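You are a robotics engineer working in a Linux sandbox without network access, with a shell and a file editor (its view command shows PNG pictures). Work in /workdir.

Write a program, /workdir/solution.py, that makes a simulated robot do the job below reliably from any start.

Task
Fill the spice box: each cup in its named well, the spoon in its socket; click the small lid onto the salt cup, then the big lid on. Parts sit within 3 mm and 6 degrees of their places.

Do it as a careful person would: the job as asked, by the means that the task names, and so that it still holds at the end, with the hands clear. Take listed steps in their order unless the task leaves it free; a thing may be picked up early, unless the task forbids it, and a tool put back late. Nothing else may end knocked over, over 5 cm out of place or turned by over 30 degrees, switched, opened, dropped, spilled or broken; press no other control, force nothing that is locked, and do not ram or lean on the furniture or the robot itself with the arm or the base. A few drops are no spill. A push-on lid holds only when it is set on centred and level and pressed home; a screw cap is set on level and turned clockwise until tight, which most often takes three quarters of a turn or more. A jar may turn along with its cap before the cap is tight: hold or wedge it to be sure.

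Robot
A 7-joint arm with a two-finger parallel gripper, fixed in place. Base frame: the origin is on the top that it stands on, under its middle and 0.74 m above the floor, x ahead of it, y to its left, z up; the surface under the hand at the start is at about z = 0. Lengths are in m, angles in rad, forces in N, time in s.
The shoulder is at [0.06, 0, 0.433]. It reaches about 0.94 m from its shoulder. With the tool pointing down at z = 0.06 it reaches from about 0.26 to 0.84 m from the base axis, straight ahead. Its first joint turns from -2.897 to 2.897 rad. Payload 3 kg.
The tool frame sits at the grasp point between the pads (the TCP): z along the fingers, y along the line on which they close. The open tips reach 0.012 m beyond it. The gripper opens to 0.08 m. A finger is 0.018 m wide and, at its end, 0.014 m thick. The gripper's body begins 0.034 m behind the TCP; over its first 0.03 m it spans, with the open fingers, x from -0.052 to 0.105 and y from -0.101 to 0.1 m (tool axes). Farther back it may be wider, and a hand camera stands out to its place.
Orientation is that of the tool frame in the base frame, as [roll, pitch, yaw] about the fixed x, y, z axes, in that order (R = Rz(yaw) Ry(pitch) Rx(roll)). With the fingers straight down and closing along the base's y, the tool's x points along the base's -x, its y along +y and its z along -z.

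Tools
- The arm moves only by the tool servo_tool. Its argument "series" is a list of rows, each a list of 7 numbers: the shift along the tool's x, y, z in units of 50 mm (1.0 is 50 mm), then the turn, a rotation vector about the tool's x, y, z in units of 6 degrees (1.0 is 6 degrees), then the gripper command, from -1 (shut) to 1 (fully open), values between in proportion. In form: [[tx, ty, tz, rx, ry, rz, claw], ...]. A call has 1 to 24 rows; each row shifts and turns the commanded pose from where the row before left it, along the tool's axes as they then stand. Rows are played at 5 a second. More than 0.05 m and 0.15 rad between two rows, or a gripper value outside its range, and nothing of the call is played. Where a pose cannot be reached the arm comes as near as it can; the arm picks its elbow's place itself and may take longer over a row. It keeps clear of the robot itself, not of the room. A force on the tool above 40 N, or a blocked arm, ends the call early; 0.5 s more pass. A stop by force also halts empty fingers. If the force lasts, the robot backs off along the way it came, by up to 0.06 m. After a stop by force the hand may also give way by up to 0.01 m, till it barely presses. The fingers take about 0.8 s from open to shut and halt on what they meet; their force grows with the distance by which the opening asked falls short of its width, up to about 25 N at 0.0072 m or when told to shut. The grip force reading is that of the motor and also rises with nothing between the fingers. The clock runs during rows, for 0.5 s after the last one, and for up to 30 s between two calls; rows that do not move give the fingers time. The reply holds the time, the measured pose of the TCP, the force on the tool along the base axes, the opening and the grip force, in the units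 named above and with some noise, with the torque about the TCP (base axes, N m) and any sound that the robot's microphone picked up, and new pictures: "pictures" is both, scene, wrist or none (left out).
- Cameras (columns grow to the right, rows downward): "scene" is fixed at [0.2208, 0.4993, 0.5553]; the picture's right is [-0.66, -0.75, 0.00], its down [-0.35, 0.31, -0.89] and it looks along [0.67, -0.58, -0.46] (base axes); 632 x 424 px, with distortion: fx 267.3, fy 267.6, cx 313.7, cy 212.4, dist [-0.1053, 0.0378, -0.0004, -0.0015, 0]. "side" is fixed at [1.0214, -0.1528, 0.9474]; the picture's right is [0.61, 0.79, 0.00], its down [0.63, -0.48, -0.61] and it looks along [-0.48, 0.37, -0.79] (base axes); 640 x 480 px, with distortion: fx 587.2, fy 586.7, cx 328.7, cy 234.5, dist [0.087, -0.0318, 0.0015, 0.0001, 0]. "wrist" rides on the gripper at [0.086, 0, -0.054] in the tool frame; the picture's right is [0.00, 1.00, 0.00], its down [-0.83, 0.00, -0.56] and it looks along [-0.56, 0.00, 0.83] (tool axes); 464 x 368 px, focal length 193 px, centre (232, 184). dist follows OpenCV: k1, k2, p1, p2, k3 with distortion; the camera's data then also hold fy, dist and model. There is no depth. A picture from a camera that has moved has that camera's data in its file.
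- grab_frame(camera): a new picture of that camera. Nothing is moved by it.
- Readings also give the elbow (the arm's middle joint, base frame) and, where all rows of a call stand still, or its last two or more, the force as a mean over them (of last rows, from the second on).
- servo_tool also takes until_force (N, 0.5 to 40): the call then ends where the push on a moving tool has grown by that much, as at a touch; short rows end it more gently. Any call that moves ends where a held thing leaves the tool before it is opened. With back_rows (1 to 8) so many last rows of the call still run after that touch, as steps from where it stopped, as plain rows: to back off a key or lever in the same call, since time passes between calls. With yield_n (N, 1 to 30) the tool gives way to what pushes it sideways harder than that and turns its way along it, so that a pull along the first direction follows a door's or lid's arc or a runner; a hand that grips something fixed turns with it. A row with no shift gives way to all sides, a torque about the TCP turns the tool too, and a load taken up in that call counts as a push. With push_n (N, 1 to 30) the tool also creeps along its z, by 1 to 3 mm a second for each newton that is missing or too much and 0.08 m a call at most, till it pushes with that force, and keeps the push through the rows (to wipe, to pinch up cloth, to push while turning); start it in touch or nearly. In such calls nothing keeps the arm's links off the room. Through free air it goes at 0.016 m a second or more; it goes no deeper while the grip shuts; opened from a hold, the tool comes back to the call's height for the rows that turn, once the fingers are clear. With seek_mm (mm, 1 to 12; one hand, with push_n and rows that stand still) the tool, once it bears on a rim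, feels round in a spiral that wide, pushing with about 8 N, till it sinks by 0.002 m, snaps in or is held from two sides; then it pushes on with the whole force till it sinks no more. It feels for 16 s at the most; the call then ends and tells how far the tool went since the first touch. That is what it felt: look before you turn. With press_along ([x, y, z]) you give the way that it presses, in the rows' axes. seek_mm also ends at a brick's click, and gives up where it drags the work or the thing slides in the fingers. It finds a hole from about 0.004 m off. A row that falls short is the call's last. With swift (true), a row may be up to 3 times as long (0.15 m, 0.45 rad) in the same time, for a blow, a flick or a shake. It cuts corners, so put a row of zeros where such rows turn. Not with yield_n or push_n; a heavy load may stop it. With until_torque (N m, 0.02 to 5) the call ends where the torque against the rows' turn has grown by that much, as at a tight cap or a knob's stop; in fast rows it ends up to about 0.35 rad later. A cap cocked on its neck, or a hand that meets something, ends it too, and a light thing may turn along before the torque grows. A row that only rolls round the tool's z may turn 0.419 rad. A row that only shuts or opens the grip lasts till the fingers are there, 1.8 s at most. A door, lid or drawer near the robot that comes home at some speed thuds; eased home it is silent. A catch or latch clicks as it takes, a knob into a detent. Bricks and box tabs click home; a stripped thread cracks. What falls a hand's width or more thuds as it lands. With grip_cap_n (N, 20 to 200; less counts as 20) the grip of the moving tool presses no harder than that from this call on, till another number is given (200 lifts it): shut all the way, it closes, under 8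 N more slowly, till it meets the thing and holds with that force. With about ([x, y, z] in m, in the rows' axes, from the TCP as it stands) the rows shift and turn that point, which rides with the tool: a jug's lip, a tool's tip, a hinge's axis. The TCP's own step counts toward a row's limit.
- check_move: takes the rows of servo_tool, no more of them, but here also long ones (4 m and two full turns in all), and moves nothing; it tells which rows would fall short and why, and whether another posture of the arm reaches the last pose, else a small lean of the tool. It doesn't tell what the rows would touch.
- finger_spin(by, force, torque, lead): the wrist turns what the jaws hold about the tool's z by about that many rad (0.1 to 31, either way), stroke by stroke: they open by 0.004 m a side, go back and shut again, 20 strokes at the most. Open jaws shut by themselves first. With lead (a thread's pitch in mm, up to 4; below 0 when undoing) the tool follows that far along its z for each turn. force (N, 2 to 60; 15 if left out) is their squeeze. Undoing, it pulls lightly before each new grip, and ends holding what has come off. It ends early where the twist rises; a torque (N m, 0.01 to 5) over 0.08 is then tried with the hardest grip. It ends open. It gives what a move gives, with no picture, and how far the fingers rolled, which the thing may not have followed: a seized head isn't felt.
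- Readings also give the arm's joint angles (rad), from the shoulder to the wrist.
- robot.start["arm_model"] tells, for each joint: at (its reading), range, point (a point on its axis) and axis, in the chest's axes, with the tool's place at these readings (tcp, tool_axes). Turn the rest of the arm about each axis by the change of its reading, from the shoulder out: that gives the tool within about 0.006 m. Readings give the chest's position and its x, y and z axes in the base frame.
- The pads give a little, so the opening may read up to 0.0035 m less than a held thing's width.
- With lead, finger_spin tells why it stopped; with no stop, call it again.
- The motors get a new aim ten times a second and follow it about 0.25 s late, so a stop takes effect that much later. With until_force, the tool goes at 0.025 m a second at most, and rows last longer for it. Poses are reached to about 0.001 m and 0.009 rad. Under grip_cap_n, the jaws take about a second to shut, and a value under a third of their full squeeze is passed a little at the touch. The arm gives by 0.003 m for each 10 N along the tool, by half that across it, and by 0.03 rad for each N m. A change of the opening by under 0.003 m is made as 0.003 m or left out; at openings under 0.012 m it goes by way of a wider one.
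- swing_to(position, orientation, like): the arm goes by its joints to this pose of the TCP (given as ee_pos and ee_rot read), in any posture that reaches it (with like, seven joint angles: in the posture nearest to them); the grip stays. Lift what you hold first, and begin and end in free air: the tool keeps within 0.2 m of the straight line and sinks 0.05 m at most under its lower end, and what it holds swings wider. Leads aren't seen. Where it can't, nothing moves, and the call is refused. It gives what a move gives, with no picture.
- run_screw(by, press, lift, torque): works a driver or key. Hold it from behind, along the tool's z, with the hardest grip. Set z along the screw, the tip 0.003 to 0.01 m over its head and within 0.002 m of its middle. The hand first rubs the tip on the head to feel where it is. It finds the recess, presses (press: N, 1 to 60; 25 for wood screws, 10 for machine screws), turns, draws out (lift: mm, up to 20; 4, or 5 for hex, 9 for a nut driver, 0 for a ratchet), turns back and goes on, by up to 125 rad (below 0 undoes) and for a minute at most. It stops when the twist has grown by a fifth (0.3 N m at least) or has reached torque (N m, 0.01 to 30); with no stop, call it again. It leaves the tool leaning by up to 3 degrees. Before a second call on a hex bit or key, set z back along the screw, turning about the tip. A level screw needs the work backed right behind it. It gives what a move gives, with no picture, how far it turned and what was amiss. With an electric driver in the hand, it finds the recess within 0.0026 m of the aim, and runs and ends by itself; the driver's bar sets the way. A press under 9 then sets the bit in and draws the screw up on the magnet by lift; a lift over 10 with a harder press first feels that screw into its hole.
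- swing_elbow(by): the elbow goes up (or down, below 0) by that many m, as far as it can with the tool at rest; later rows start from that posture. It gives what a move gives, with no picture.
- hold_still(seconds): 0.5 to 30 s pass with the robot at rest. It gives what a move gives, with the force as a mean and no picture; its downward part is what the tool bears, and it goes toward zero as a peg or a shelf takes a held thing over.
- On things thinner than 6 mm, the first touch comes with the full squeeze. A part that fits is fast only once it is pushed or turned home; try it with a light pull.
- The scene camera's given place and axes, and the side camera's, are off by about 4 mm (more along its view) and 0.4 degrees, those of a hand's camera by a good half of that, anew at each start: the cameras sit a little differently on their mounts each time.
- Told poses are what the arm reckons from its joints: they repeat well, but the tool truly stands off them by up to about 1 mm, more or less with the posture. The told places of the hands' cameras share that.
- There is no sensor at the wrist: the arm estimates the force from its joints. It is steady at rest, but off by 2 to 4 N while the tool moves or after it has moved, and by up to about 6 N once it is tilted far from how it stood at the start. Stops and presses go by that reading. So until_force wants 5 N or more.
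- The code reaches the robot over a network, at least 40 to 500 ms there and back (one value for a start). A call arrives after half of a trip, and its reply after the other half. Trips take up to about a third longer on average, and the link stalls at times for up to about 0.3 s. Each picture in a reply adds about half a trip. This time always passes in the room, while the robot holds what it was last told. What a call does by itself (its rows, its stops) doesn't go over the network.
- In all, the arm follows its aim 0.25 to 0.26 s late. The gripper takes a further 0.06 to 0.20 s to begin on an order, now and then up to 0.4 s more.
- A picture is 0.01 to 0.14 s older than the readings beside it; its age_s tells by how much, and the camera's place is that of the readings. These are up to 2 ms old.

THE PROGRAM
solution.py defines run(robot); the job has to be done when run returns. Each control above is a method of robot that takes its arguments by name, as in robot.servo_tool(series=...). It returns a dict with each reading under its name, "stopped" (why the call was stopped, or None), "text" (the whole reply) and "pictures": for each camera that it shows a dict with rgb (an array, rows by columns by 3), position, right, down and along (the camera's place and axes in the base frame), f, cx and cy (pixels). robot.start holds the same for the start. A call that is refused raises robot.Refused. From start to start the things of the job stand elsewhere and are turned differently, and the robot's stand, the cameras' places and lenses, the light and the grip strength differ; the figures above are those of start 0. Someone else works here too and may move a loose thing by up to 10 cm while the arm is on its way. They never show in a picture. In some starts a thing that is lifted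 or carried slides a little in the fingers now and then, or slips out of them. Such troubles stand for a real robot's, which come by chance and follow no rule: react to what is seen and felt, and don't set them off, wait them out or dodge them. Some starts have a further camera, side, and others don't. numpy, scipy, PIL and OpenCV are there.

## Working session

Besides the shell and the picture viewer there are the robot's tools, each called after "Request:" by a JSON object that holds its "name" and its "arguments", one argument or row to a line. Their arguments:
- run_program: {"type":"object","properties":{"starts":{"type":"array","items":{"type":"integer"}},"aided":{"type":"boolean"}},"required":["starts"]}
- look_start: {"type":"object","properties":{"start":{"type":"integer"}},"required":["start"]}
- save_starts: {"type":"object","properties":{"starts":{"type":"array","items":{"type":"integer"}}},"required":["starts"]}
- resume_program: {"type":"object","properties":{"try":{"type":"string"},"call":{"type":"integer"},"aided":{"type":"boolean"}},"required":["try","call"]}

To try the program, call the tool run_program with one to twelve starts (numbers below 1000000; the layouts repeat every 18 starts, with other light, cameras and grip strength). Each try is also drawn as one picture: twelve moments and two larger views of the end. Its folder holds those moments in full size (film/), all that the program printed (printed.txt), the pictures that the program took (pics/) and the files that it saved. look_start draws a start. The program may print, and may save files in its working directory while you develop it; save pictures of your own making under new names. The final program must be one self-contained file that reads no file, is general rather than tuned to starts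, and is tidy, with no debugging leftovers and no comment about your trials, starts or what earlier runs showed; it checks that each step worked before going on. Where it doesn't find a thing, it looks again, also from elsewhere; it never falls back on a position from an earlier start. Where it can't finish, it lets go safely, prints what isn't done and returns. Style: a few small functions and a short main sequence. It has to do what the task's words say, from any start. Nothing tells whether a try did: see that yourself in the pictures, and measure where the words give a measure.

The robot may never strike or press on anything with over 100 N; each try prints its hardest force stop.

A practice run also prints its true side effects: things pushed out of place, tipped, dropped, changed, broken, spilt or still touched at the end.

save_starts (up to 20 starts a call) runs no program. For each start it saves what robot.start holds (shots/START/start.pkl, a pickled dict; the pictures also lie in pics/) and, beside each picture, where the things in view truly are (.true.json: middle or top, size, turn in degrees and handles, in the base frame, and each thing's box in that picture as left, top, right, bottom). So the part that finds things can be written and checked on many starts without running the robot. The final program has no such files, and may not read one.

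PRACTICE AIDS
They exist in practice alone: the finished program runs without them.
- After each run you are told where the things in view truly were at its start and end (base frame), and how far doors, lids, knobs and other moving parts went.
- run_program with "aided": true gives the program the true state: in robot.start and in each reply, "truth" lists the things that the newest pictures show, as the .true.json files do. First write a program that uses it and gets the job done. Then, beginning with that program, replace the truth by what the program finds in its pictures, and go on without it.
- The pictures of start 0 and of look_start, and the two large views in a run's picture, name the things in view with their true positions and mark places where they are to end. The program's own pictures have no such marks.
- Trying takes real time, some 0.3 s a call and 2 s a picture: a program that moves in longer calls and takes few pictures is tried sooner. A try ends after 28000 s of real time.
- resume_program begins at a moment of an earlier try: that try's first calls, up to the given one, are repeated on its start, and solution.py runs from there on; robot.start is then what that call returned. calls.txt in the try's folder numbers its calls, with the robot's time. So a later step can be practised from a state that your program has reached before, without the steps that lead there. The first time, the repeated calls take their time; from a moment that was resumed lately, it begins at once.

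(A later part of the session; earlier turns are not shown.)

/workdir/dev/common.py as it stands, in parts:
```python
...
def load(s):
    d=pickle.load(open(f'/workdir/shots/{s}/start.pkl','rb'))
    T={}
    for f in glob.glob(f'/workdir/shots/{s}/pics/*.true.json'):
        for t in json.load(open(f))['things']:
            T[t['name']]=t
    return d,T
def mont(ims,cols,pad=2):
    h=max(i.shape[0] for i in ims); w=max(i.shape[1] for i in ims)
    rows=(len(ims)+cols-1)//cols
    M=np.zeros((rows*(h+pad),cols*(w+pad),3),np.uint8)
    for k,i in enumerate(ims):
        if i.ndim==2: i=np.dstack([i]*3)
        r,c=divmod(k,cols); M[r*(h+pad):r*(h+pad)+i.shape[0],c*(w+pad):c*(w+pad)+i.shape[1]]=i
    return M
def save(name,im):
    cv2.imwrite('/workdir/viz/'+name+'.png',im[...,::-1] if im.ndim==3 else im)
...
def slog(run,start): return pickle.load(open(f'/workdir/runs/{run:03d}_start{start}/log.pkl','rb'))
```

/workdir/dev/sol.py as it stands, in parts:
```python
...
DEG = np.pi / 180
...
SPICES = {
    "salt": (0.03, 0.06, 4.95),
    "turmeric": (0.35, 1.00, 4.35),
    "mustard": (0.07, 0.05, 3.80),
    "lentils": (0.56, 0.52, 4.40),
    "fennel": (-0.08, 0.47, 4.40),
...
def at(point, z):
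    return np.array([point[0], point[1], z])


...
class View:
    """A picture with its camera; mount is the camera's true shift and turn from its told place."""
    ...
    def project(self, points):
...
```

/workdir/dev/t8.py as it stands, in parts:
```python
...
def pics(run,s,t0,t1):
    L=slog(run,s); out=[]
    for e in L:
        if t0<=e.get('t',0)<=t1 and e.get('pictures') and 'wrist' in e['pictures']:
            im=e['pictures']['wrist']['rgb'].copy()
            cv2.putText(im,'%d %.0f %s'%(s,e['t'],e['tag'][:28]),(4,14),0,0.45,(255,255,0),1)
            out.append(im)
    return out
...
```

```bash
cd /workdir/dev; cat wrap.py; cat mk.sh; cat odd.sh; cat common.py; cat res.py; ls; nproc
```

```text
# ================= development wrapper =================
import pickle as _pk, traceback as _tb
np.set_printoptions(precision=4, suppress=True, linewidth=220)
_f = open("dbg.txt", "w")
_LOG, _TR, _S = [], {}, {"tag": "", "job": None, "t": 0, "sup": 0}
_DROP = {}  #DROP
_N = {**{n: n + " cup" for n in SPICES}, "spoon": "spice spoon", "box": "spice box", "small lid": "small lid", "big lid": "big lid"}
def _P(*a): print("%6.1f" % _S["t"], *a, file=_f, flush=True)
class _Proxy:
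    def __init__(s, r):
        s.r = r; s.start = r.start; s.Refused = r.Refused; s.n = 0; s.note(r.start, "start", {})
    def note(s, rep, what, kw):
        _S["t"] = rep.get("t", _S["t"])
        for t in rep.get("truth", []):
            old = _TR.get(t["name"])
            if old and t["name"] in _N.values() and max(t["foot_top_z"][0], old["foot_top_z"][0]) < 0.0045 and np.linalg.norm(np.subtract(old["centre"], t["centre"])) > 0.004: _P("  MOVED", t["name"], old["centre"], t["centre"])
            _TR[t["name"]] = t
        j = _S["job"]
        e = {k: v for k, v in rep.items() if k not in ("text", "truth", "arm_model")}
        e.update(what=what, tag=_S["tag"], n=s.n, opts={k: v for k, v in kw.items() if k != "series"})
        if j: e["pose"] = j.arm.pose.copy()
        if rep.get("pictures"):
            e["truth"] = dict(_TR)
            if j: e.update(where=dict(j.where), yaw=j.box_yaw, angles=dict(j.angles), placed=list(j.placed), mount=j.arm.mount.copy(), pose=j.arm.pose.copy(), held=j.arm.load and _S.get('part'))
        _LOG.append(e)
        if rep.get("stopped") and "row's line" not in rep["stopped"]: _P("  STOP", rep["stopped"][:90], rep["ee_pos"])
        if rep.get("heard"): _P("  heard", rep["heard"])
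        return rep
    def __getattr__(s, name):
        def call(**kw):
            s.n += 1
            if name == "servo_tool" and _S.get("force") and _S["tag"].startswith("seat") and len(kw["series"]) > 3:
                _S["force"] = False; rows = kw["series"]; k = int(_RNG.integers(len(rows) // 4 + 1, min(len(rows), 21)))
                claw = min(rows[0][6] + (_S["job"].arm.load.width + 0.016) / 0.04, 1.0)
                kw["series"] = rows[:k] + [r[:6] + [claw] for r in (rows[k:k + 1] + [[0.0] * 7] * 6)[:min(4, 24 - k)]]
                _P("  FORCED drop at row", k, "of", len(rows))
            return s.note(getattr(s.r, name)(**kw), name, kw)
        return call
def _err(name, p):
    t = _TR.get(_N[name])
    return "" if t is None else "err %s" % ((np.array(p[:2]) - t["centre"][:2]) * 1000).round(1)
def _hook(cls, name, after=None, tag=False):
    old = getattr(cls, name)
    def new(self, *a, **k):
        prev = _S["tag"]
        if isinstance(self, Job): _S["job"] = self
        if tag: _S["tag"] = (prev + "/" if prev else "") + name + " " + (a[0] if a and isinstance(a[0], str) else "")
        try: out = old(self, *a, **k)
        finally: _S["tag"] = prev
        if after: after(self, a, out)
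        return out
    setattr(cls, name, new)
_d = lambda p: "%s h%+.0f t%+.0f r%.3f" % (p[:3].round(4), np.degrees(p[3] - bearing(p)), np.degrees(p[4]), apart(p, SHOULDER))
_hook(Job, "survey", lambda s, a, o: _P("SURVEY", {n: round(np.degrees(v + s.box_yaw)) for n, v in s.angles.items()}), True)
_hook(Job, "calibrate", lambda s, a, o: _P("mount", (s.arm.mount[:3] * 1000).round(2), np.degrees(s.arm.mount[3:]).round(2), _err("box", s.where["box"])))
_hook(Job, "search", lambda s, a, o: _P("  SEARCH", a[0], s.where[a[0]]), True)
_hook(Job, "measure_box", lambda s, a, o: _P("  fullbox"), True)
_hook(Job, "refit_box", lambda s, a, o: _P("  box", "ok" if o else "FAILED", s.where["box"][:2], "%.2f" % np.degrees(s.box_yaw), _err("box", s.where["box"]), "sup %.2f" % _S["sup"]))
_hook(Job, "measure_part", lambda s, a, o: _P("PART", a[0], s.where[a[0]], _err(a[0], s.where[a[0]]), "yaw %.0f" % np.degrees(s.spoon_yaw) if a[0] == "spoon" else "sup %.2f" % _S["sup"]), True)
_hook(Job, "pick", lambda s, a, o: _P("  pick", "ok" if o is not None else "FAILED", _d(a[1]), "off", o if o is None else (o * 1000).round(1), "q", np.round(s.arm.reply["joint angles"], 1)), True)
_hook(Job, "seat", lambda s, a, o: _P("  seat", "ok" if o else "FAILED", _d(a[1])), True)
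_hook(Job, "poke", lambda s, a, o: _P("    poke", "ok" if o else "miss", ((s.arm.measured()[0] - a[1][:3]) * 1000).round(1)))
_hook(Job, "draw_nearer", lambda s, a, o: _P("  drawn r %.3f" % apart(s.where[a[0]], SHOULDER)), True)
_hook(Job, "seen_in_place", lambda s, a, o: _P("  in_place", "ok" if o else "FAILED", "sup %.2f" % _S["sup"], _TR.get(_N[a[0]], {}).get("centre"), _TR.get(_N[a[0]], {}).get("tilt")), True)
_hook(Job, "set_down", lambda s, a, o: _P("  SETDOWN", _d(a[0])), True)
_hook(Job, "rescue", lambda s, a, o: _P("  RESCUED", a[0], o), True)
_hook(Arm, "take_measured", lambda s, a, o: _P("  resync", _d(s.pose), np.round(s.reply["joint angles"], 1)) if _S["job"] else None)
_fit, _stray, _bring = fit, locate_stray, Job.bring
def fit(*a, **k):
    out = _fit(*a, **k); _S["sup"] = out[1]; return out
def _stray_line(tag, name, c, ax):
    t = _TR.get(_N[name], {"centre": [0, 0, 0]}); off = {CUP: -0.0215, SMALL_LID: 0.001, BIG_LID: 0.004}[KINDS[name]]
    _P("  " + tag, name, c, "err", ((c + off * ax - t["centre"]) * 1000).round(0), "lean %.0f true %s" % (np.degrees(np.arccos(min(ax[2], 1))), t.get("tilt")))
def locate_stray(views, name, near, reach, taken):
    out = _stray(views, name, near, reach, taken); _stray_line("stray %.2f" % out[0], name, out[1], out[2]); return out
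_hook(Job, "locate", lambda s, a, o: _stray_line("STRAY", a[0], *o), True)
def bring(self, name, attempt):
    _S["part"] = name; _S["force"] = attempt == 0 and _RNG.random() < _DROP.get(name, _DROP.get("cup", 0) if name in SPICES else 0)
    return _bring(self, name, attempt)
Job.bring = bring
_run = run
def run(robot):
    global _RNG
    _RNG = np.random.default_rng(int(robot.start["pictures"]["wrist"]["rgb"].sum()))
    try: _run(_Proxy(robot))
    except Exception:
        _P(_tb.format_exc()); print(_tb.format_exc()[-400:])
    finally: _pk.dump(_LOG, open("log.pkl", "wb"))
#!/bin/sh
cat /workdir/dev/sol.py /workdir/dev/wrap.py | sed "s/^_DROP = {}  #DROP/_DROP = dict($1)/" > /workdir/solution.py
python3 -m py_compile /workdir/solution.py
#!/bin/bash
# odd.sh RUN : unusual lines of each start
for d in /workdir/runs/$1_start*; do echo "== $(basename $d) $(cat $d/printed.txt | head -c 300)"; grep -E "FAILED|MOVED|STOP|SEARCH|SETDOWN|miss|STRAY|RESCUED|FORCED|fullbox|Trace|Error|heard.*thud" $d/dbg.txt | cut -c1-${2:-150}; done
import pickle,json,os,glob
import numpy as np, cv2
def load(s):
    d=pickle.load(open(f'/workdir/shots/{s}/start.pkl','rb'))
    T={}
    for f in glob.glob(f'/workdir/shots/{s}/pics/*.true.json'):
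        for t in json.load(open(f))['things']:
            T[t['name']]=t
    return d,T
def mont(ims,cols,pad=2):
    h=max(i.shape[0] for i in ims); w=max(i.shape[1] for i in ims)
    rows=(len(ims)+cols-1)//cols
    M=np.zeros((rows*(h+pad),cols*(w+pad),3),np.uint8)
    for k,i in enumerate(ims):
        if i.ndim==2: i=np.dstack([i]*3)
        r,c=divmod(k,cols); M[r*(h+pad):r*(h+pad)+i.shape[0],c*(w+pad):c*(w+pad)+i.shape[1]]=i
    return M
def save(name,im):
    cv2.imwrite('/workdir/viz/'+name+'.png',im[...,::-1] if im.ndim==3 else im)
def rlog(run): return pickle.load(open(glob.glob(f'/workdir/runs/{run:03d}_*/log.pkl')[0],'rb'))
def up(im,k): return cv2.resize(im,None,fx=k,fy=k,interpolation=cv2.INTER_CUBIC)
def proj(c,P):
    P=np.asarray(P,float); d=P-c['position']
    z=d@c['along']; x=d@c['right']/z; y=d@c['down']/z
    if c.get('dist') is not None:
        k1,k2,p1,p2,k3=c['dist']; r2=x*x+y*y; g=1+r2*(k1+r2*(k2+r2*k3))
        x,y=x*g+2*p1*x*y+p2*(r2+2*x*x), y*g+p1*(r2+2*y*y)+2*p2*x*y
    return np.stack([c['f']*x+c['cx'],c.get('fy',c['f'])*y+c['cy']],-1)
def ray(c,u,v):
    p=np.array([[[u,v]]],float)
    K=np.array([[c['f'],0,c['cx']],[0,c.get('fy',c['f']),c['cy']],[0,0,1]])
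    x,y=cv2.undistortPoints(p,K,np.array(c.get('dist',np.zeros(5)),float))[0,0]
    d=x*c['right']+y*c['down']+c['along']; return d/np.linalg.norm(d)
def onz(c,u,v,z):
    d=ray(c,u,v); return c['position']+d*(z-c['position'][2])/d[2]
def tri(obs):
    A=np.zeros((3,3));b=np.zeros(3)
    for c,u,v in obs:
        d=ray(c,u,v);M=np.eye(3)-np.outer(d,d);A+=M;b+=M@c['position']
    return np.linalg.solve(A,b)
def top(c,cen,z,half,res):
    g=np.arange(-half,half,res); X,Y=np.meshgrid(cen[0]+g,cen[1]-g)
    uv=proj(c,np.dstack([X,Y,np.full_like(X,z)])).astype(np.float32)
    return cv2.remap(c['rgb'],uv[...,0],uv[...,1],cv2.INTER_CUBIC)
def circ(cen,r,z,n=90):
    a=np.linspace(0,2*np.pi,n,endpoint=False); return np.stack([cen[0]+r*np.cos(a),cen[1]+r*np.sin(a),np.full(n,z)],-1)
def samp(im,uv):
    from scipy.ndimage import map_coordinates as mc
    if im.ndim==2: return mc(im.astype(float),[uv[...,1],uv[...,0]],order=1,mode='nearest')
    return np.stack([samp(im[...,k],uv) for k in range(im.shape[2])],-1)
np.set_printoptions(precision=4,suppress=True,linewidth=200)
def slog(run,start): return pickle.load(open(f'/workdir/runs/{run:03d}_start{start}/log.pkl','rb'))
import sys, pickle
# res.py RUN START CALL BODYFILE : build solution.py that resumes with the job state of that call
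run,s,call,body=int(sys.argv[1]),int(sys.argv[2]),int(sys.argv[3]),open(sys.argv[4]).read()
L=pickle.load(open(f'/workdir/runs/{run:03d}_start{s}/log.pkl','rb'))
e=[e for e in L if e['n']<=call and 'where' in e][-1]
st=dict(where={k:list(map(float,v)) for k,v in e['where'].items()},yaw=float(e['yaw']),angles={k:float(v) for k,v in e['angles'].items()},placed=e['placed'],mount=list(map(float,e['mount'])))
names=list(L[0]['pictures'])
src=open('sol.py').read()+open('wrap.py').read().replace("_DROP = {}  #DROP","_DROP = dict(%s)"%(sys.argv[5] if len(sys.argv)>5 else ""))+f'''
def _run(robot):
    st={st!r}
    robot.start=dict(robot.start,pictures=dict.fromkeys({names!r}))
    job=Job(robot); _S["job"]=job; arm=job.arm
    job.where={{k:np.array(v) for k,v in st["where"].items()}}; job.box_yaw=st["yaw"]; job.angles=st["angles"]; job.placed=st["placed"]; arm.mount=np.array(st["mount"])
'''+''.join('    '+l+'\n' for l in body.splitlines())
src=src.replace('_RNG = np.random.default_rng(int(robot.start["pictures"]["wrist"]["rgb"].sum()))','_RNG = np.random.default_rng(%s)'%(sys.argv[6] if len(sys.argv)>6 else 0))
open('/workdir/solution.py','w').write(src)
R.npy
b1.py
col.py
common.py
ev.py
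m1.py
m2.py
mk.sh
odd.sh
p1.py
res.py
sol.py
sol_v1.py
sol_v2.py
t1.py
t10.py
t11.py
t12.py
t13.py
t14.py
t15.py
t16.py
t2.py
t3.py
t4.py
t5.py
t6.py
t7.py
t8.py
t9.py
v1.py
v2.py
v3.py
wrap.py
x1.py
x2.py
x3.py
x4.py
x5.py
x6.py
xlib.py
2
```

```bash
cd /workdir/runs; for s in 15 12; do echo == $s; tail -n 32 017_start$s/dbg.txt | cut -c1-190; done
```

```text
== 15
 645.4     poke miss [-0.7  0.4  9.5]
 649.1     poke ok [ 0.2  1.1 -0.1]
 651.4   seat ok [0.2604 0.4919 0.047 ] h+14 t+0 r0.531
 654.0   box ok [0.2595 0.4922] 31.67 err [-0.5  0.2] sup 0.98
 654.0   in_place ok sup 0.94 [0.259, 0.492, 0.028] 0
 659.7 PART chilli [0.2669 0.1101 0.0474] err [-0.1  0.1] sup 1.00
 667.8   pick ok [0.2669 0.1101 0.046 ] h+34 t-10 r0.234 off [-0.3  0.   0.9] q [ 0.8  0.4 -0.1  3.   0.6 -0.  -0.9]
 672.2   box ok [0.2603 0.4917] 30.88 err [ 0.3 -0.3] sup 0.71
 676.4     poke ok [-0.5  0.9  0.1]
 678.5   seat ok [0.3182 0.4605 0.048 ] h+81 t-10 r0.528
 681.1   box ok [0.2598 0.4919] 31.63 err [-0.2 -0.1] sup 0.81
 681.1   in_place ok sup 0.99 [0.318, 0.459, 0.028] 0
 687.1 PART mustard [0.363  0.0251 0.0474] err [0.  0.1] sup 1.00
 695.1   pick ok [0.363  0.0251 0.0449] h+77 t+0 r0.304 off [-0.4  0.   1.7] q [-0.   0.5  0.4  2.8  1.2 -0.2 -2.3]
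 702.2   box ok [0.2596 0.4922] 31.44 err [-0.4  0.2] sup 0.78
 706.4     poke ok [-0.9  0.8  0. ]
 708.5   seat ok [0.2011 0.5236 0.047 ] h+77 t+0 r0.542
 711.1   box ok [0.2595 0.4923] 31.68 err [-0.5  0.3] sup 0.77
 711.1   in_place ok sup 0.99 [0.2, 0.523, 0.028] 0
 717.8 PART fennel [0.267  0.0251 0.0474] err [-0.   0.1] sup 1.00
 725.6   pick ok [0.267  0.0251 0.0465] h+5 t-15 r0.208 off [1.6 0.  0.5] q [ 0.9  0.4 -0.4  2.9  1.2  0.3 -0.9]
 725.6   FORCED drop at row 12 of 19
 729.4   MOVED small lid [0.365, 0.28, 0.015] [0.368, 0.277, 0.015]
 729.4   resync [0.3168 0.3339 0.1243] h+22 t-15 r0.421 [ 1.5  0.5 -0.5  2.4  0.3  0.6 -0.6]
 735.4   box ok [0.2595 0.4922] 31.76 err [-0.5  0.2] sup 0.96
 735.4   fullbox
 753.9   stray 0.52 fennel [0.2707 0.3065 0.0532] err [-0. -0. -1.] lean 35 true 35
 807.4   stray 0.54 fennel [0.271  0.3065 0.0528] err [ 0.  0. -2.] lean 36 true 35
 807.4   STRAY fennel [0.271  0.3065 0.0528] err [ 0.  0. -2.] lean 36 true 35
 845.1   resync [0.2587 0.2949 0.1266] h-6 t+34 r0.356 [ 2.3  0.6 -0.9  2.7  2.9  0.5 -2.2]
 845.9   resync [0.2588 0.2946 0.1264] h-6 t+34 r0.355 [ 2.3  0.6 -0.9  2.7  2.9  0.5 -2.2]
 846.6   resync [0.2588 0.2947 0.1264] h-6 t+34 r0.355 [ 2.3  0.6 -0.9  2.7  2.9  0.5 -2.2]
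== 12
1351.7   seat ok [0.378  0.3018 0.048 ] h-12 t+10 r0.438
1354.5   box ok [0.3162 0.2777] 21.48 err [ 0.2 -0.3] sup 0.83
1354.5   in_place ok sup 1.00 [0.379, 0.302, 0.028] 0
1362.9 PART mustard [0.8078 0.3463 0.0474] err [-0.2 -0.7] sup 1.00
1372.0   pick ok [0.8078 0.3463 0.0481] h+177 t-30 r0.824 off [0.9 0.  0.5] q [ 0.3  1.2  0.1  1.3 -0.5  0.2 -2.7]
1372.0   FORCED drop at row 11 of 21
1375.7   resync [0.508  0.2974 0.1244] h+101 t-30 r0.538 [ 1.4  0.7 -0.7  2.2 -0.2  0.3 -1.3]
1382.4   box ok [0.3158 0.2776] 21.32 err [-0.2 -0.4] sup 0.97
1382.4   fullbox
1405.4   stray 0.58 mustard [0.5233 0.2821 0.0527] err [-1. -0. -1.] lean 32 true 31
1459.0   stray 0.60 mustard [0.523  0.282  0.0531] err [-1. -0. -1.] lean 33 true 31
1459.0   STRAY mustard [0.523  0.282  0.0531] err [-1. -0. -1.] lean 33 true 31
1499.9   pick ok [0.5225 0.2833 0.051 ] h+65 t+32 r0.542 off [-1.2  0.   1.1] q [ 0.3  0.7  0.1  2.1  1.2  0.5 -2.4]
1508.0   SETDOWN [0.4355 0.3748 0.0394] h+16 t+0 r0.530
1508.0   RESCUED mustard False
1511.5   box ok [0.3158 0.2773] 21.16 err [-0.2 -0.7] sup 0.95
1511.5   fullbox
1531.2   stray 0.66 mustard [0.4342 0.3742 0.0432] err [-1. -1. -0.] lean 0 true 0
1582.8   stray 0.69 mustard [0.4348 0.3735 0.0423] err [ 0. -0. -1.] lean 3 true 0
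1582.8   STRAY mustard [0.435  0.3746 0.0434] err [-0. -0. -0.] lean 1 true 0
1582.8   RESCUED mustard False
1616.3 PART mustard [0.4351 0.3747 0.0434] err [ 0.1 -0.3] sup 1.00
1624.6   pick ok [0.4351 0.3747 0.0409] h+41 t+0 r0.530 off [1.  0.  3.6] q [ 1.2  0.7 -0.3  2.2  0.6  0.4 -1.2]
1627.3   resync [0.3081 0.208  0.1045] h+42 t-0 r0.324 [ 0.9  0.4  0.   2.8  1.  -0.  -1.5]
1629.2   box ok [0.3158 0.2769] 21.18 err [-0.2 -1.1] sup 0.74
1633.7     poke ok [-0.3 -0.   0.3]
1636.2   seat ok [0.3055 0.2114 0.047 ] h+40 t+0 r0.324
1639.0   box ok [0.3159 0.277 ] 21.39 err [-0.1 -1. ] sup 0.83
1639.0   in_place ok sup 0.94 [0.305, 0.211, 0.028] 0
1659.5   stray 0.30 chilli [0.512  0.3964 0.008 ] err [-4.  1. -2.] lean 176 true 165
1710.9   stray 0.30 chilli [0.5216 0.3925 0.0112] err [-0. -0.  0.] lean 167 true 165
1710.9   STRAY chilli [0.5216 0.3925 0.0112] err [-0. -0.  0.] lean 167 true 165
```

```bash
cd /workdir/runs; for s in 3 5; do echo == $s; grep -E "STRAY|RESCUED|FORCED|pick|seat|SETDOWN" 017_start$s/dbg.txt | cut -c1-170 | head -n 48; done
```

```text
== 3
  56.7   pick ok [ 0.52   -0.1238  0.0465] h-50 t-15 r0.476 off [-0.6  0.   2.2] q [-0.7  0.6  0.3  2.3 -0.1  0.5  0.8]
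  86.2   seat FAILED [0.2977 0.0824 0.0486] h-49 t-15 r0.252
  95.4   SETDOWN [ 0.52   -0.1238  0.0465] h-50 t-15 r0.476
 110.0   pick ok [ 0.5196 -0.1236  0.0464] h-50 t-15 r0.476 off [-0.5  0.   0.8] q [-0.7  0.6  0.3  2.3 -0.   0.5  0.8]
 122.6   seat ok [0.2978 0.0833 0.0486] h-49 t-15 r0.252
 142.9   pick ok [ 0.5757 -0.1872  0.0449] h+85 t+0 r0.549 off [0.1 0.  3. ] q [-1.   0.8  0.6  2.1 -0.9  0.5 -0.9]
 142.9   FORCED drop at row 8 of 13
 233.1   STRAY lentils [ 0.5066 -0.1122  0.0472] err [-0. -0. -0.] lean 1 true 0
 233.1   RESCUED lentils False
 288.7   pick ok [ 0.5063 -0.1119  0.0446] h+74 t+0 r0.460 off [0.5 0.  1.7] q [-0.5  0.5  0.1  2.4 -0.4  0.2 -1. ]
 300.8   seat ok [ 0.3358 -0.0249  0.047 ] h+75 t+0 r0.277
 320.1   pick ok [ 0.6479 -0.1241  0.0449] h+27 t+0 r0.601 off [-0.   0.   2.7] q [-0.4  0.8  0.2  2.  -0.3  0.5 -0.3]
 320.1   FORCED drop at row 12 of 16
 410.9   STRAY cumin [0.3976 0.0587 0.0525] err [-0.  0. -3.] lean 45 true 45
 466.5   pick ok [ 0.7043 -0.1878  0.0449] h+11 t+0 r0.671 off [-1.5  0.   3.5] q [-0.2  0.9 -0.1  1.6  0.2  0.6 -0.3]
 466.5   FORCED drop at row 12 of 17
 555.9   STRAY salt [ 0.5174 -0.0082  0.0265] err [-1.  0. -0.] lean 90 true 90
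 603.7   pick ok [ 0.6882 -0.3152  0.0449] h+51 t+0 r0.703 off [1.4 0.  3.6] q [-0.2  1.  -0.3  1.5  0.4  0.7 -1.1]
 603.7   FORCED drop at row 7 of 18
 689.2   STRAY fennel [ 0.6048 -0.1672  0.0469] err [-1. -0. -1.] lean 1 true 0
 689.2   RESCUED fennel False
 735.2   pick ok [ 0.6049 -0.1669  0.0443] h+52 t+0 r0.570 off [-1.1  0.   4.1] q [ 0.   0.7 -0.3  2.1  0.5  0.4 -1.2]
 758.9   seat FAILED [ 0.3979 -0.0025  0.047 ] h+50 t+0 r0.338
 768.2   SETDOWN [ 0.6049 -0.1669  0.0443] h+52 t+0 r0.570
 781.7   pick ok [ 0.6054 -0.1659  0.0443] h+52 t+0 r0.570 off [-1.9  0.   2.9] q [-0.   0.7 -0.2  2.1  0.4  0.4 -1.2]
 808.4   seat FAILED [ 0.3977 -0.0035  0.047 ] h+50 t+0 r0.338
 817.4   SETDOWN [ 0.6054 -0.1659  0.0443] h+52 t+0 r0.570
 830.9   pick ok [ 0.6051 -0.1659  0.0442] h+52 t+0 r0.570 off [-1.1  0.   1.8] q [-0.   0.7 -0.2  2.1  0.4  0.4 -1.2]
 858.4   seat FAILED [ 0.3978 -0.0034  0.047 ] h+50 t+0 r0.338
 866.9   SETDOWN [ 0.6051 -0.1659  0.0442] h+52 t+0 r0.570
 882.1   pick ok [ 0.7606 -0.2516  0.047 ] h+89 t-20 r0.744 off [0.4 0.  0.8] q [-0.1  1.2 -0.3  1.2 -0.1  0.9 -1.3]
 896.3   seat ok [0.2843 0.0169 0.0491] h+15 t-20 r0.225
 916.0   pick ok [ 0.6321 -0.2515  0.0449] h+18 t+0 r0.625 off [-0.8  0.   4.3] q [-0.   0.9 -0.4  1.8  0.6  0.6 -0.7]
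 924.4   SETDOWN [ 0.7043 -0.1878  0.0449] h+16 t+0 r0.671
 938.1   pick ok [ 0.7041 -0.1878  0.0448] h+16 t+0 r0.671 off [-0.9  0.   2.1] q [ 0.1  1.  -0.4  1.6  0.5  0.7 -0.6]
 946.6   SETDOWN [ 0.6321 -0.2515  0.0449] h+18 t+0 r0.625
 960.1   pick ok [ 0.6314 -0.2513  0.0448] h+18 t+0 r0.624 off [-0.5  0.   2.4] q [-0.   0.9 -0.4  1.8  0.6  0.6 -0.7]
 967.7   SETDOWN [ 0.6321 -0.2515  0.0449] h+18 t+0 r0.625
 981.3   pick ok [ 0.6327 -0.2517  0.0448] h+18 t+0 r0.626 off [-0.3  0.   2.3] q [-0.   0.9 -0.4  1.8  0.5  0.6 -0.7]
 989.0   SETDOWN [ 0.6314 -0.2513  0.0448] h+18 t+0 r0.624
1002.5   pick ok [ 0.632  -0.2512  0.0448] h+18 t+0 r0.625 off [-0.3  0.   2.4] q [-0.   0.8 -0.4  1.8  0.5  0.6 -0.7]
1010.1   SETDOWN [ 0.6314 -0.2513  0.0448] h+18 t+0 r0.624
1093.4   STRAY salt [ 0.5176 -0.0085  0.0272] err [-1.  0. -0.] lean 89 true 90
== 5
  49.5   pick ok [0.2669 0.2795 0.0449] h+16 t+0 r0.348 off [0.1 0.  1. ] q [ 0.3  0.5  0.4  2.6 -1.4  0.2  0.8]
  49.5   FORCED drop at row 7 of 13
 132.3   STRAY turmeric [0.2013 0.4647 0.0421] err [-1. -1. -1.] lean 92 true 92
 181.0   pick ok [0.3626 0.1944 0.0449] h-8 t+0 r0.360 off [0.2 0.  1.9] q [ 0.2  0.5  0.1  2.6 -1.1  0.1  1. ]
 259.6   STRAY cumin [0.3682 0.1914 0.0469] err [ 0. -1. -1.] lean 0 true 0
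 259.6   RESCUED cumin False
 306.1   pick ok [0.3684 0.1913 0.0443] h-12 t+0 r0.363 off [-0.8  0.   1.6] q [ 0.5  0.4 -0.   2.7 -0.4 -0.   0.5]
 317.6   seat ok [0.3085 0.5429 0.047 ] h-21 t+0 r0.597
 336.0   pick ok [0.363  0.1097 0.0449] h+15 t+0 r0.322 off [-0.5  0.   2.8] q [ 0.4  0.4 -0.1  2.8 -0.4 -0.1  0.1]
 415.2   STRAY salt [0.3709 0.1374 0.0461] err [ 0. -1. -1.] lean 2 true 0
 415.2   RESCUED salt False
 461.4   pick ok [0.3718 0.1375 0.0435] h+16 t+0 r0.341 off [-0.5  0.   1.5] q [ 0.4  0.4 -0.   2.8 -0.1 -0.1 -0.2]
 473.9   seat ok [0.2541 0.5052 0.047 ] h+16 t+0 r0.541
 491.2   pick ok [0.2668 0.1099 0.046 ] h+37 t-10 r0.234 off [-0.3  0.   1.3] q [ 0.8  0.4 -0.4  3.  -0.7 -0.1 -0. ]
 502.5   seat ok [0.3143 0.4767 0.048 ] h+83 t-10 r0.540
 520.8   pick ok [0.3627 0.0248 0.0449] h+70 t+0 r0.304 off [-0.9  0.   1.5] q [ 0.1  0.4 -0.1  2.9 -0.3 -0.2 -1. ]
 520.8   FORCED drop at row 20 of 24
 608.4   STRAY mustard [0.2652 0.4498 0.078 ] err [ -3.  -5. -11.] lean 7 true 28
 649.2   pick FAILED [0.2653 0.45   0.076 ] h+19 t+1 r0.495 off None q [ 1.   0.5  0.1  2.4 -0.2  0.3 -0.2]
 649.2   RESCUED mustard False
 726.4   STRAY mustard [0.2655 0.4494 0.0786] err [ -2.  -6. -11.] lean 7 true 29
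 767.4   pick FAILED [0.2657 0.4496 0.0761] h+74 t+0 r0.494 off None q [ 1.   0.5  0.1  2.4 -0.2  0.3 -1.1]
 767.4   RESCUED mustard False
 845.9   STRAY mustard [0.2617 0.4387 0.0736] err [-1.  0. -2.] lean 37 true 36
 887.3   pick FAILED [0.2611 0.4382 0.0745] h-11 t+1 r0.482 off None q [ 1.3  0.5 -0.2  2.4  0.3  0.2 -0. ]
 887.3   RESCUED mustard False
 961.7   STRAY mustard [0.2625 0.4279 0.0616] err [ 0.  1. -1.] lean 53 true 51
 998.2   pick FAILED [0.2663 0.4325 0.057 ] h+165 t-48 r0.479 off None q [ 0.3  0.7  0.7  2.5 -2.8  0.9 -0.6]
 998.2   RESCUED mustard False
1016.8   pick ok [0.267  0.1948 0.0449] h+12 t+0 r0.284 off [0.9 0.  2.7] q [-0.1  0.5  0.5  2.7 -1.8  0.2  1.1]
1023.5   SETDOWN [0.3684 0.1913 0.0443] h+18 t+0 r0.363
1035.6   pick ok [0.3691 0.191  0.0443] h+18 t+0 r0.363 off [0.8 0.  2.5] q [-0.1  0.5  0.4  2.6 -1.3  0.2  0.7]
1042.4   SETDOWN [0.3684 0.1913 0.0443] h+18 t+0 r0.363
1054.6   pick ok [0.3693 0.1912 0.0443] h+18 t+0 r0.364 off [0.8 0.  3.1] q [-0.1  0.5  0.4  2.6 -1.3  0.2  0.7]
1061.4   SETDOWN [0.3691 0.191  0.0443] h+18 t+0 r0.363
1073.6   pick ok [0.37   0.1907 0.0442] h+18 t+0 r0.364 off [0.7 0.  2.9] q [-0.   0.5  0.3  2.6 -1.3  0.2  0.6]
1080.6   SETDOWN [0.3693 0.1912 0.0443] h+18 t+0 r0.364
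1092.5   pick ok [0.3697 0.1906 0.0442] h+18 t+0 r0.364 off [0.7 0.  3. ] q [ 0.   0.5  0.3  2.6 -1.2  0.1  0.6]
1099.3   SETDOWN [0.37   0.1907 0.0442] h+18 t+0 r0.364
1112.2   pick ok [0.2667 0.0247 0.0465] h+3 t-15 r0.208 off [1. 0. 0.] q [-0.3  0.4  0.1  2.9 -0.9  0.2  0.6]
1119.8   SETDOWN [0.363  0.1097 0.0465] h+15 t-15 r0.322
1132.2   pick ok [0.3631 0.1092 0.0448] h+15 t+0 r0.322 off [0.7 0.  2.6] q [ 0.1  0.4 -0.   2.7 -1.4 -0.   0.9]
1139.1   SETDOWN [0.363  0.1097 0.0449] h+15 t+0 r0.322
1151.4   pick ok [0.3637 0.1094 0.0449] h+15 t+0 r0.323 off [1.2 0.  2.7] q [ 0.2  0.4 -0.1  2.7 -1.3 -0.1  0.8]
1158.2   SETDOWN [0.363  0.1097 0.0449] h+15 t+0 r0.322
1170.4   pick ok [0.3639 0.1093 0.0449] h+15 t+0 r0.323 off [0.8 0.  2.4] q [ 0.2  0.4 -0.1  2.7 -1.3 -0.1  0.8]
1177.2   SETDOWN [0.3637 0.1094 0.0449] h+15 t+0 r0.323
1189.2   pick ok [0.364  0.1085 0.0448] h+15 t+0 r0.323 off [1.  0.  2.4] q [ 0.2  0.4 -0.1  2.7 -1.2 -0.   0.7]
```

```bash
cd /workdir/dev; cat t15.py; cat t8.py; python3 -c "import mujoco" ; python3 -c "import pybullet"; grep -h -c . /dev/null; for d in /workdir/runs/0{08,09,10,11,12,13,14,15}_start*; do grep -H -E "STRAY" $d/dbg.txt 2>/dev/null | cut -c15-150; done | head -40
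```

```text
from common import *
from sol import *
import sol,sys,time
from multiprocessing import Pool
N = {**{n: n + " cup" for n in SPICES}, "small lid": "small lid", "big lid": "big lid"}
def sets(run,s):
    out=[];cur=[]
    for e in slog(run,s):
        if e.get('pictures') and 'wrist' in e['pictures']:
            if e['tag'].startswith('rescue') and '/' not in e['tag']:
                cur.append(e)
                if len(cur)==4: out.append(cur); cur=[]
            else: cur=[]
    return out
def draw(v,kind,c,a):
    im=up(v.picture['rgb'],2); side=unit(np.cross(a,[0.6,0,-0.8])); F=np.array([side,np.cross(a,side),a])
    for d,col in ((0,(255,0,0)),(0.041,(0,255,0))) if kind is CUP else ((0,(255,0,0)),):
        for p in v.project(c-d*a+circle(0.0,kind.radius,24)@F): cv2.circle(im,tuple(((p+.5)*2-.5).round().astype(int).tolist()),1,col,-1)
    u=v.project((c-0.02*a)[None])[0]*2
    return cv2.getRectSubPix(im,(150,150),tuple(map(float,u)))
def one(a):
    run,s,k=a; E=sets(run,s)[k]; e=E[-1]; n=e['tag'][7:]
    views=[View(x['pictures']['wrist'],x['mount'],235) for x in E]
    j=Job.__new__(Job); j.where=e['where']; j.box_yaw=e['yaw']; j.angles=e['angles']; j.placed=e['placed']
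    T=e['truth'][N[n]]; near=np.array(T['centre'])+[0.03,-0.04,0]
    taken=[at(c,top-0.024) for c,_,o,top in j.obstacles(n) if KINDS[n] is CUP and o<0.035]
    for v in views:
        for o,kd in KINDS.items():
            if o!=n and kd in (CUP,SMALL_LID): v.hide(j.place_of(o) if o in j.placed else j.where[o],kd.radius+0.001)
    t=time.time(); sc,c,ax=locate_stray(views,n,near,0.1,np.array([SHOULDER,*taken]))
    print('   first %.2f'%sc); sc,c,ax=locate_stray(views,n,c-0.02*ax,0.018,np.array([SHOULDER,*taken]))
    if ax[2]>0.9: c,ax=fit_stray(views,KINDS[n],c,ax)
    mid=c-ax*(0.0215 if KINDS[n] is CUP else 0)
    print(a,n,'score %.2f'%sc,'err',((mid-T['centre'])*1000).round(0),'lean %.0f'%np.degrees(np.arccos(ax[2])),'true',T['tilt'],'%.0fs'%(time.time()-t),flush=True)
    return [draw(v,KINDS[n],c,ax) for v in views]
if __name__=='__main__':
    cv2.setNumThreads(1)
    C=eval(sys.argv[1]) if len(sys.argv)>1 else [(16,15,0),(16,15,1),(16,7,1),(16,7,2),(16,5,0),(16,3,0),(16,12,0),(16,8,0),(15,13,0),(12,13,0),(15,14,0),(15,14,1)]
    with Pool(min(6,os.cpu_count())) as p: R=p.map(one,C)
    save('a',mont(sum(R,[]),12))
from common import *
import sys
def pics(run,s,t0,t1):
    L=slog(run,s); out=[]
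    for e in L:
        if t0<=e.get('t',0)<=t1 and e.get('pictures') and 'wrist' in e['pictures']:
            im=e['pictures']['wrist']['rgb'].copy()
            cv2.putText(im,'%d %.0f %s'%(s,e['t'],e['tag'][:28]),(4,14),0,0.45,(255,255,0),1)
            out.append(im)
    return out
if __name__=='__main__':
    ims=pics(11,3,58,110)+pics(11,2,62,76)+pics(11,0,70,73)+pics(11,0,382,384)+pics(11,4,416,418)
    print(len(ims))
    save('a',mont(ims[:12],4))
    L=slog(11,3)
    for e in L:
        if e.get('truth') and 55<e['t']<125: print(e['t'],e['truth']['salt cup']['centre'],e['truth']['salt cup'].get('tilt'))
0
012_start13/dbg.txt: 250.2   STRAY fennel score 0.84 [0.777  0.304  0.0457] lean 6 true [0.778, 0.304, 0.026] 0
015_start13/dbg.txt: 306.5   STRAY mustard score 0.83 [0.7233 0.3575 0.0429] lean 4 true [0.725, 0.359, 0.026] 0
015_start14/dbg.txt: 377.9   STRAY big lid score 0.48 [ 0.8249 -0.2358  0.0259] lean 2 true [0.824, -0.238, 0.024] 0
015_start14/dbg.txt: 434.9   STRAY big lid score 0.49 [ 0.8143 -0.2367  0.025 ] lean 2 true [0.815, -0.239, 0.024] 0Traceback (most recent call last):
  File "<string>", line 1, in <module>
    import pybullet
ModuleNotFoundError: No module named 'pybullet'
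```

```bash
cd /workdir/dev; python3 -c "import mujoco; print(mujoco.__version__)"; cat t3.py; python3 - <<'E'
from common import *
d,T=load(0)
for n,t in T.items(): print(n,{k:v for k,v in t.items() if k not in('name','box')})
E
```

```text
3.10.0
from common import load
import sol, numpy as np, time, types
from sol import *
N = {**{n: n + " cup" for n in SPICES}, "spoon": "spice spoon", "box": "spice box", "small lid": "small lid", "big lid": "big lid"}
ANG=dict(turmeric=0,mustard=60,lentils=120,fennel=180,chilli=240,cumin=300,spoon=90)
d_=lambda p:"h%+4.0f t%+3.0f r%.3f"%(np.degrees(p[3]-bearing(p)),np.degrees(p[4]),apart(p,SHOULDER))
for s in range(18):
    d,T=load(s); j=Job(types.SimpleNamespace(start=d))
    j.where={n:at(T[N[n]]['centre'],KINDS[n].z) for n in KINDS}; j.box_yaw=T['spice box']['yaw']*DEG; j.spoon_yaw=T['spice spoon']['yaw']*DEG
    j.angles={n:a*DEG for n,a in ANG.items()}
    t=time.time(); out=[]
    for k in range(10):
        n=max([n for n in SPICES if n not in j.placed],key=j.urgency) if k<7 else ("spoon","small lid","big lid")[k-7]
        for i in range(3):
            try: g,r,spot=j.route(n)
            except Stuck as e: out.append(str(e)); break
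            if k<7: out.append('%s%s %.1f'%(n[:3],'' if j.can_wait(n) else '!',j.plan(n,j.goal_of(n))[0]))
            if spot is not None: out.append("STAGE")
            j.vacant.append((j.where[n],KINDS[n]))
            if spot is None: break
            j.where[n]=spot
        j.placed.append(n); j.where[n]=j.place_of(n)
    print(s,round(time.time()-t,1),' | '.join(out))
spice box {'centre': [0.553, 0.28, 0.027], 'size': [0.208, 0.208, 0.054], 'yaw': 46.0, 'tilt': 0, 'foot_top_z': [0.0, 0.054]}
salt cup {'centre': [0.37, -0.073, 0.026], 'size': [0.054, 0.054, 0.044], 'yaw': 45.0, 'tilt': 0, 'foot_top_z': [0.004, 0.048]}
turmeric cup {'centre': [0.422, 0.115, 0.026], 'size': [0.054, 0.054, 0.044], 'yaw': 45.0, 'tilt': 0, 'foot_top_z': [0.004, 0.048]}
mustard cup {'centre': [0.31, -0.133, 0.026], 'size': [0.054, 0.054, 0.044], 'yaw': 45.0, 'tilt': 0, 'foot_top_z': [0.004, 0.048]}
lentils cup {'centre': [0.362, 0.055, 0.026], 'size': [0.054, 0.054, 0.044], 'yaw': 45.0, 'tilt': 0, 'foot_top_z': [0.004, 0.048]}
fennel cup {'centre': [0.242, -0.065, 0.026], 'size': [0.054, 0.054, 0.044], 'yaw': 45.0, 'tilt': 0, 'foot_top_z': [0.004, 0.048]}
chilli cup {'centre': [0.302, -0.005, 0.026], 'size': [0.054, 0.054, 0.044], 'yaw': 45.0, 'tilt': 0, 'foot_top_z': [0.004, 0.048]}
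cumin cup {'centre': [0.43, -0.013, 0.026], 'size': [0.054, 0.054, 0.044], 'yaw': 45.0, 'tilt': 0, 'foot_top_z': [0.004, 0.048]}
spice spoon {'centre': [0.491, 0.117, 0.032], 'size': [0.02, 0.006, 0.055], 'yaw': 45.0, 'tilt': 0, 'foot_top_z': [0.004, 0.059]}
small lid {'centre': [0.491, 0.046, 0.015], 'size': [0.06, 0.06, 0.022], 'yaw': 45.0, 'tilt': 0, 'foot_top_z': [0.004, 0.026]}
big lid {'centre': [0.813, 0.408, 0.024], 'size': [0.214, 0.214, 0.049], 'yaw': 33.0, 'tilt': 0, 'foot_top_z': [0.0, 0.049]}
```

```bash
cd /workdir/dev; python3 - <<'E'
from t8 import *
ims=pics(17,3,320,375)[:6]+pics(17,3,500,556)[-2:]+pics(17,5,95,135)[-2:]+pics(17,12,1660,1715)[-2:]
print(len(ims))
save('a',mont([i[:300] for i in ims[:12]],4))
E
```

```text
11
```

View /workdir/viz/a.png

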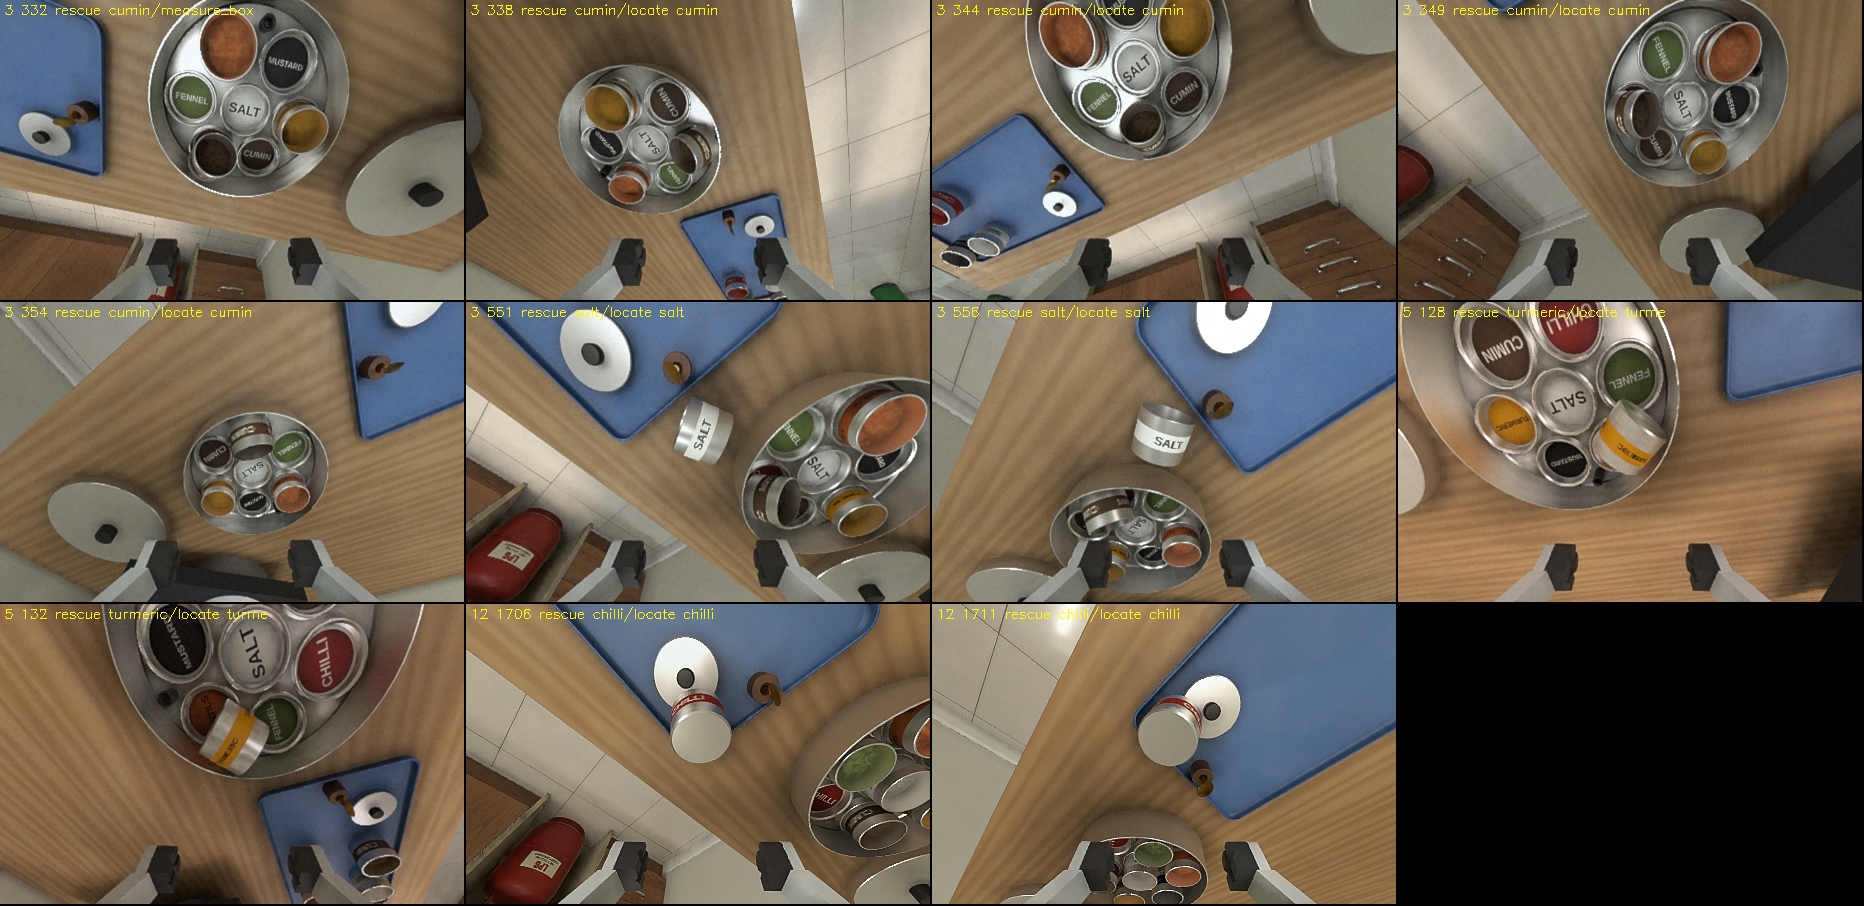

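```bash
cd /workdir/dev; python3 - <<'E'
from common import *
from sol import *
L=slog(17,12)
E=[e for e in L if e.get('pictures') and 'wrist' in e['pictures'] and e['tag'].startswith('survey')]
e=E[-1]; T=e['truth']; yaw=T['salt cup']['yaw']*DEG
c=np.mean([T[n+' cup']['centre'] for n in SPICES]+[T['small lid']['centre']],0); print(c,yaw/DEG, T['spice spoon']['centre'])
v=View(e['pictures']['wrist'],e['mount'])
ims=[]
for z in (0.004,0.016):
    g=np.arange(-0.25,0.25,0.0006); U,V=np.meshgrid(g,g[160:-160]); R=Rotation.from_euler('z',yaw).as_matrix()
    P=np.dstack([U,V,np.zeros_like(U)])@R.T+at(c,z)
    uv=v.project(P).astype(np.float32); im=cv2.remap(v.picture['rgb'],uv[...,0],uv[...,1],cv2.INTER_CUBIC)
    for k in np.arange(-0.25,0.25,0.05):
        x=int((k+0.25)/0.0006); cv2.line(im,(x,0),(x,8),(255,0,0)); cv2.putText(im,'%.2f'%k,(x,20),0,0.35,(255,0,0))
        y=x-160
        if 0<y<im.shape[0]: cv2.line(im,(0,y),(8,y),(255,0,0)); cv2.putText(im,'%.2f'%k,(10,y),0,0.35,(255,0,0))
    ims.append(im)
save('a',mont(ims,2))
E
```

```text
[0.6766 0.3125 0.0246] 174.0 [0.5, 0.33, 0.032]
```

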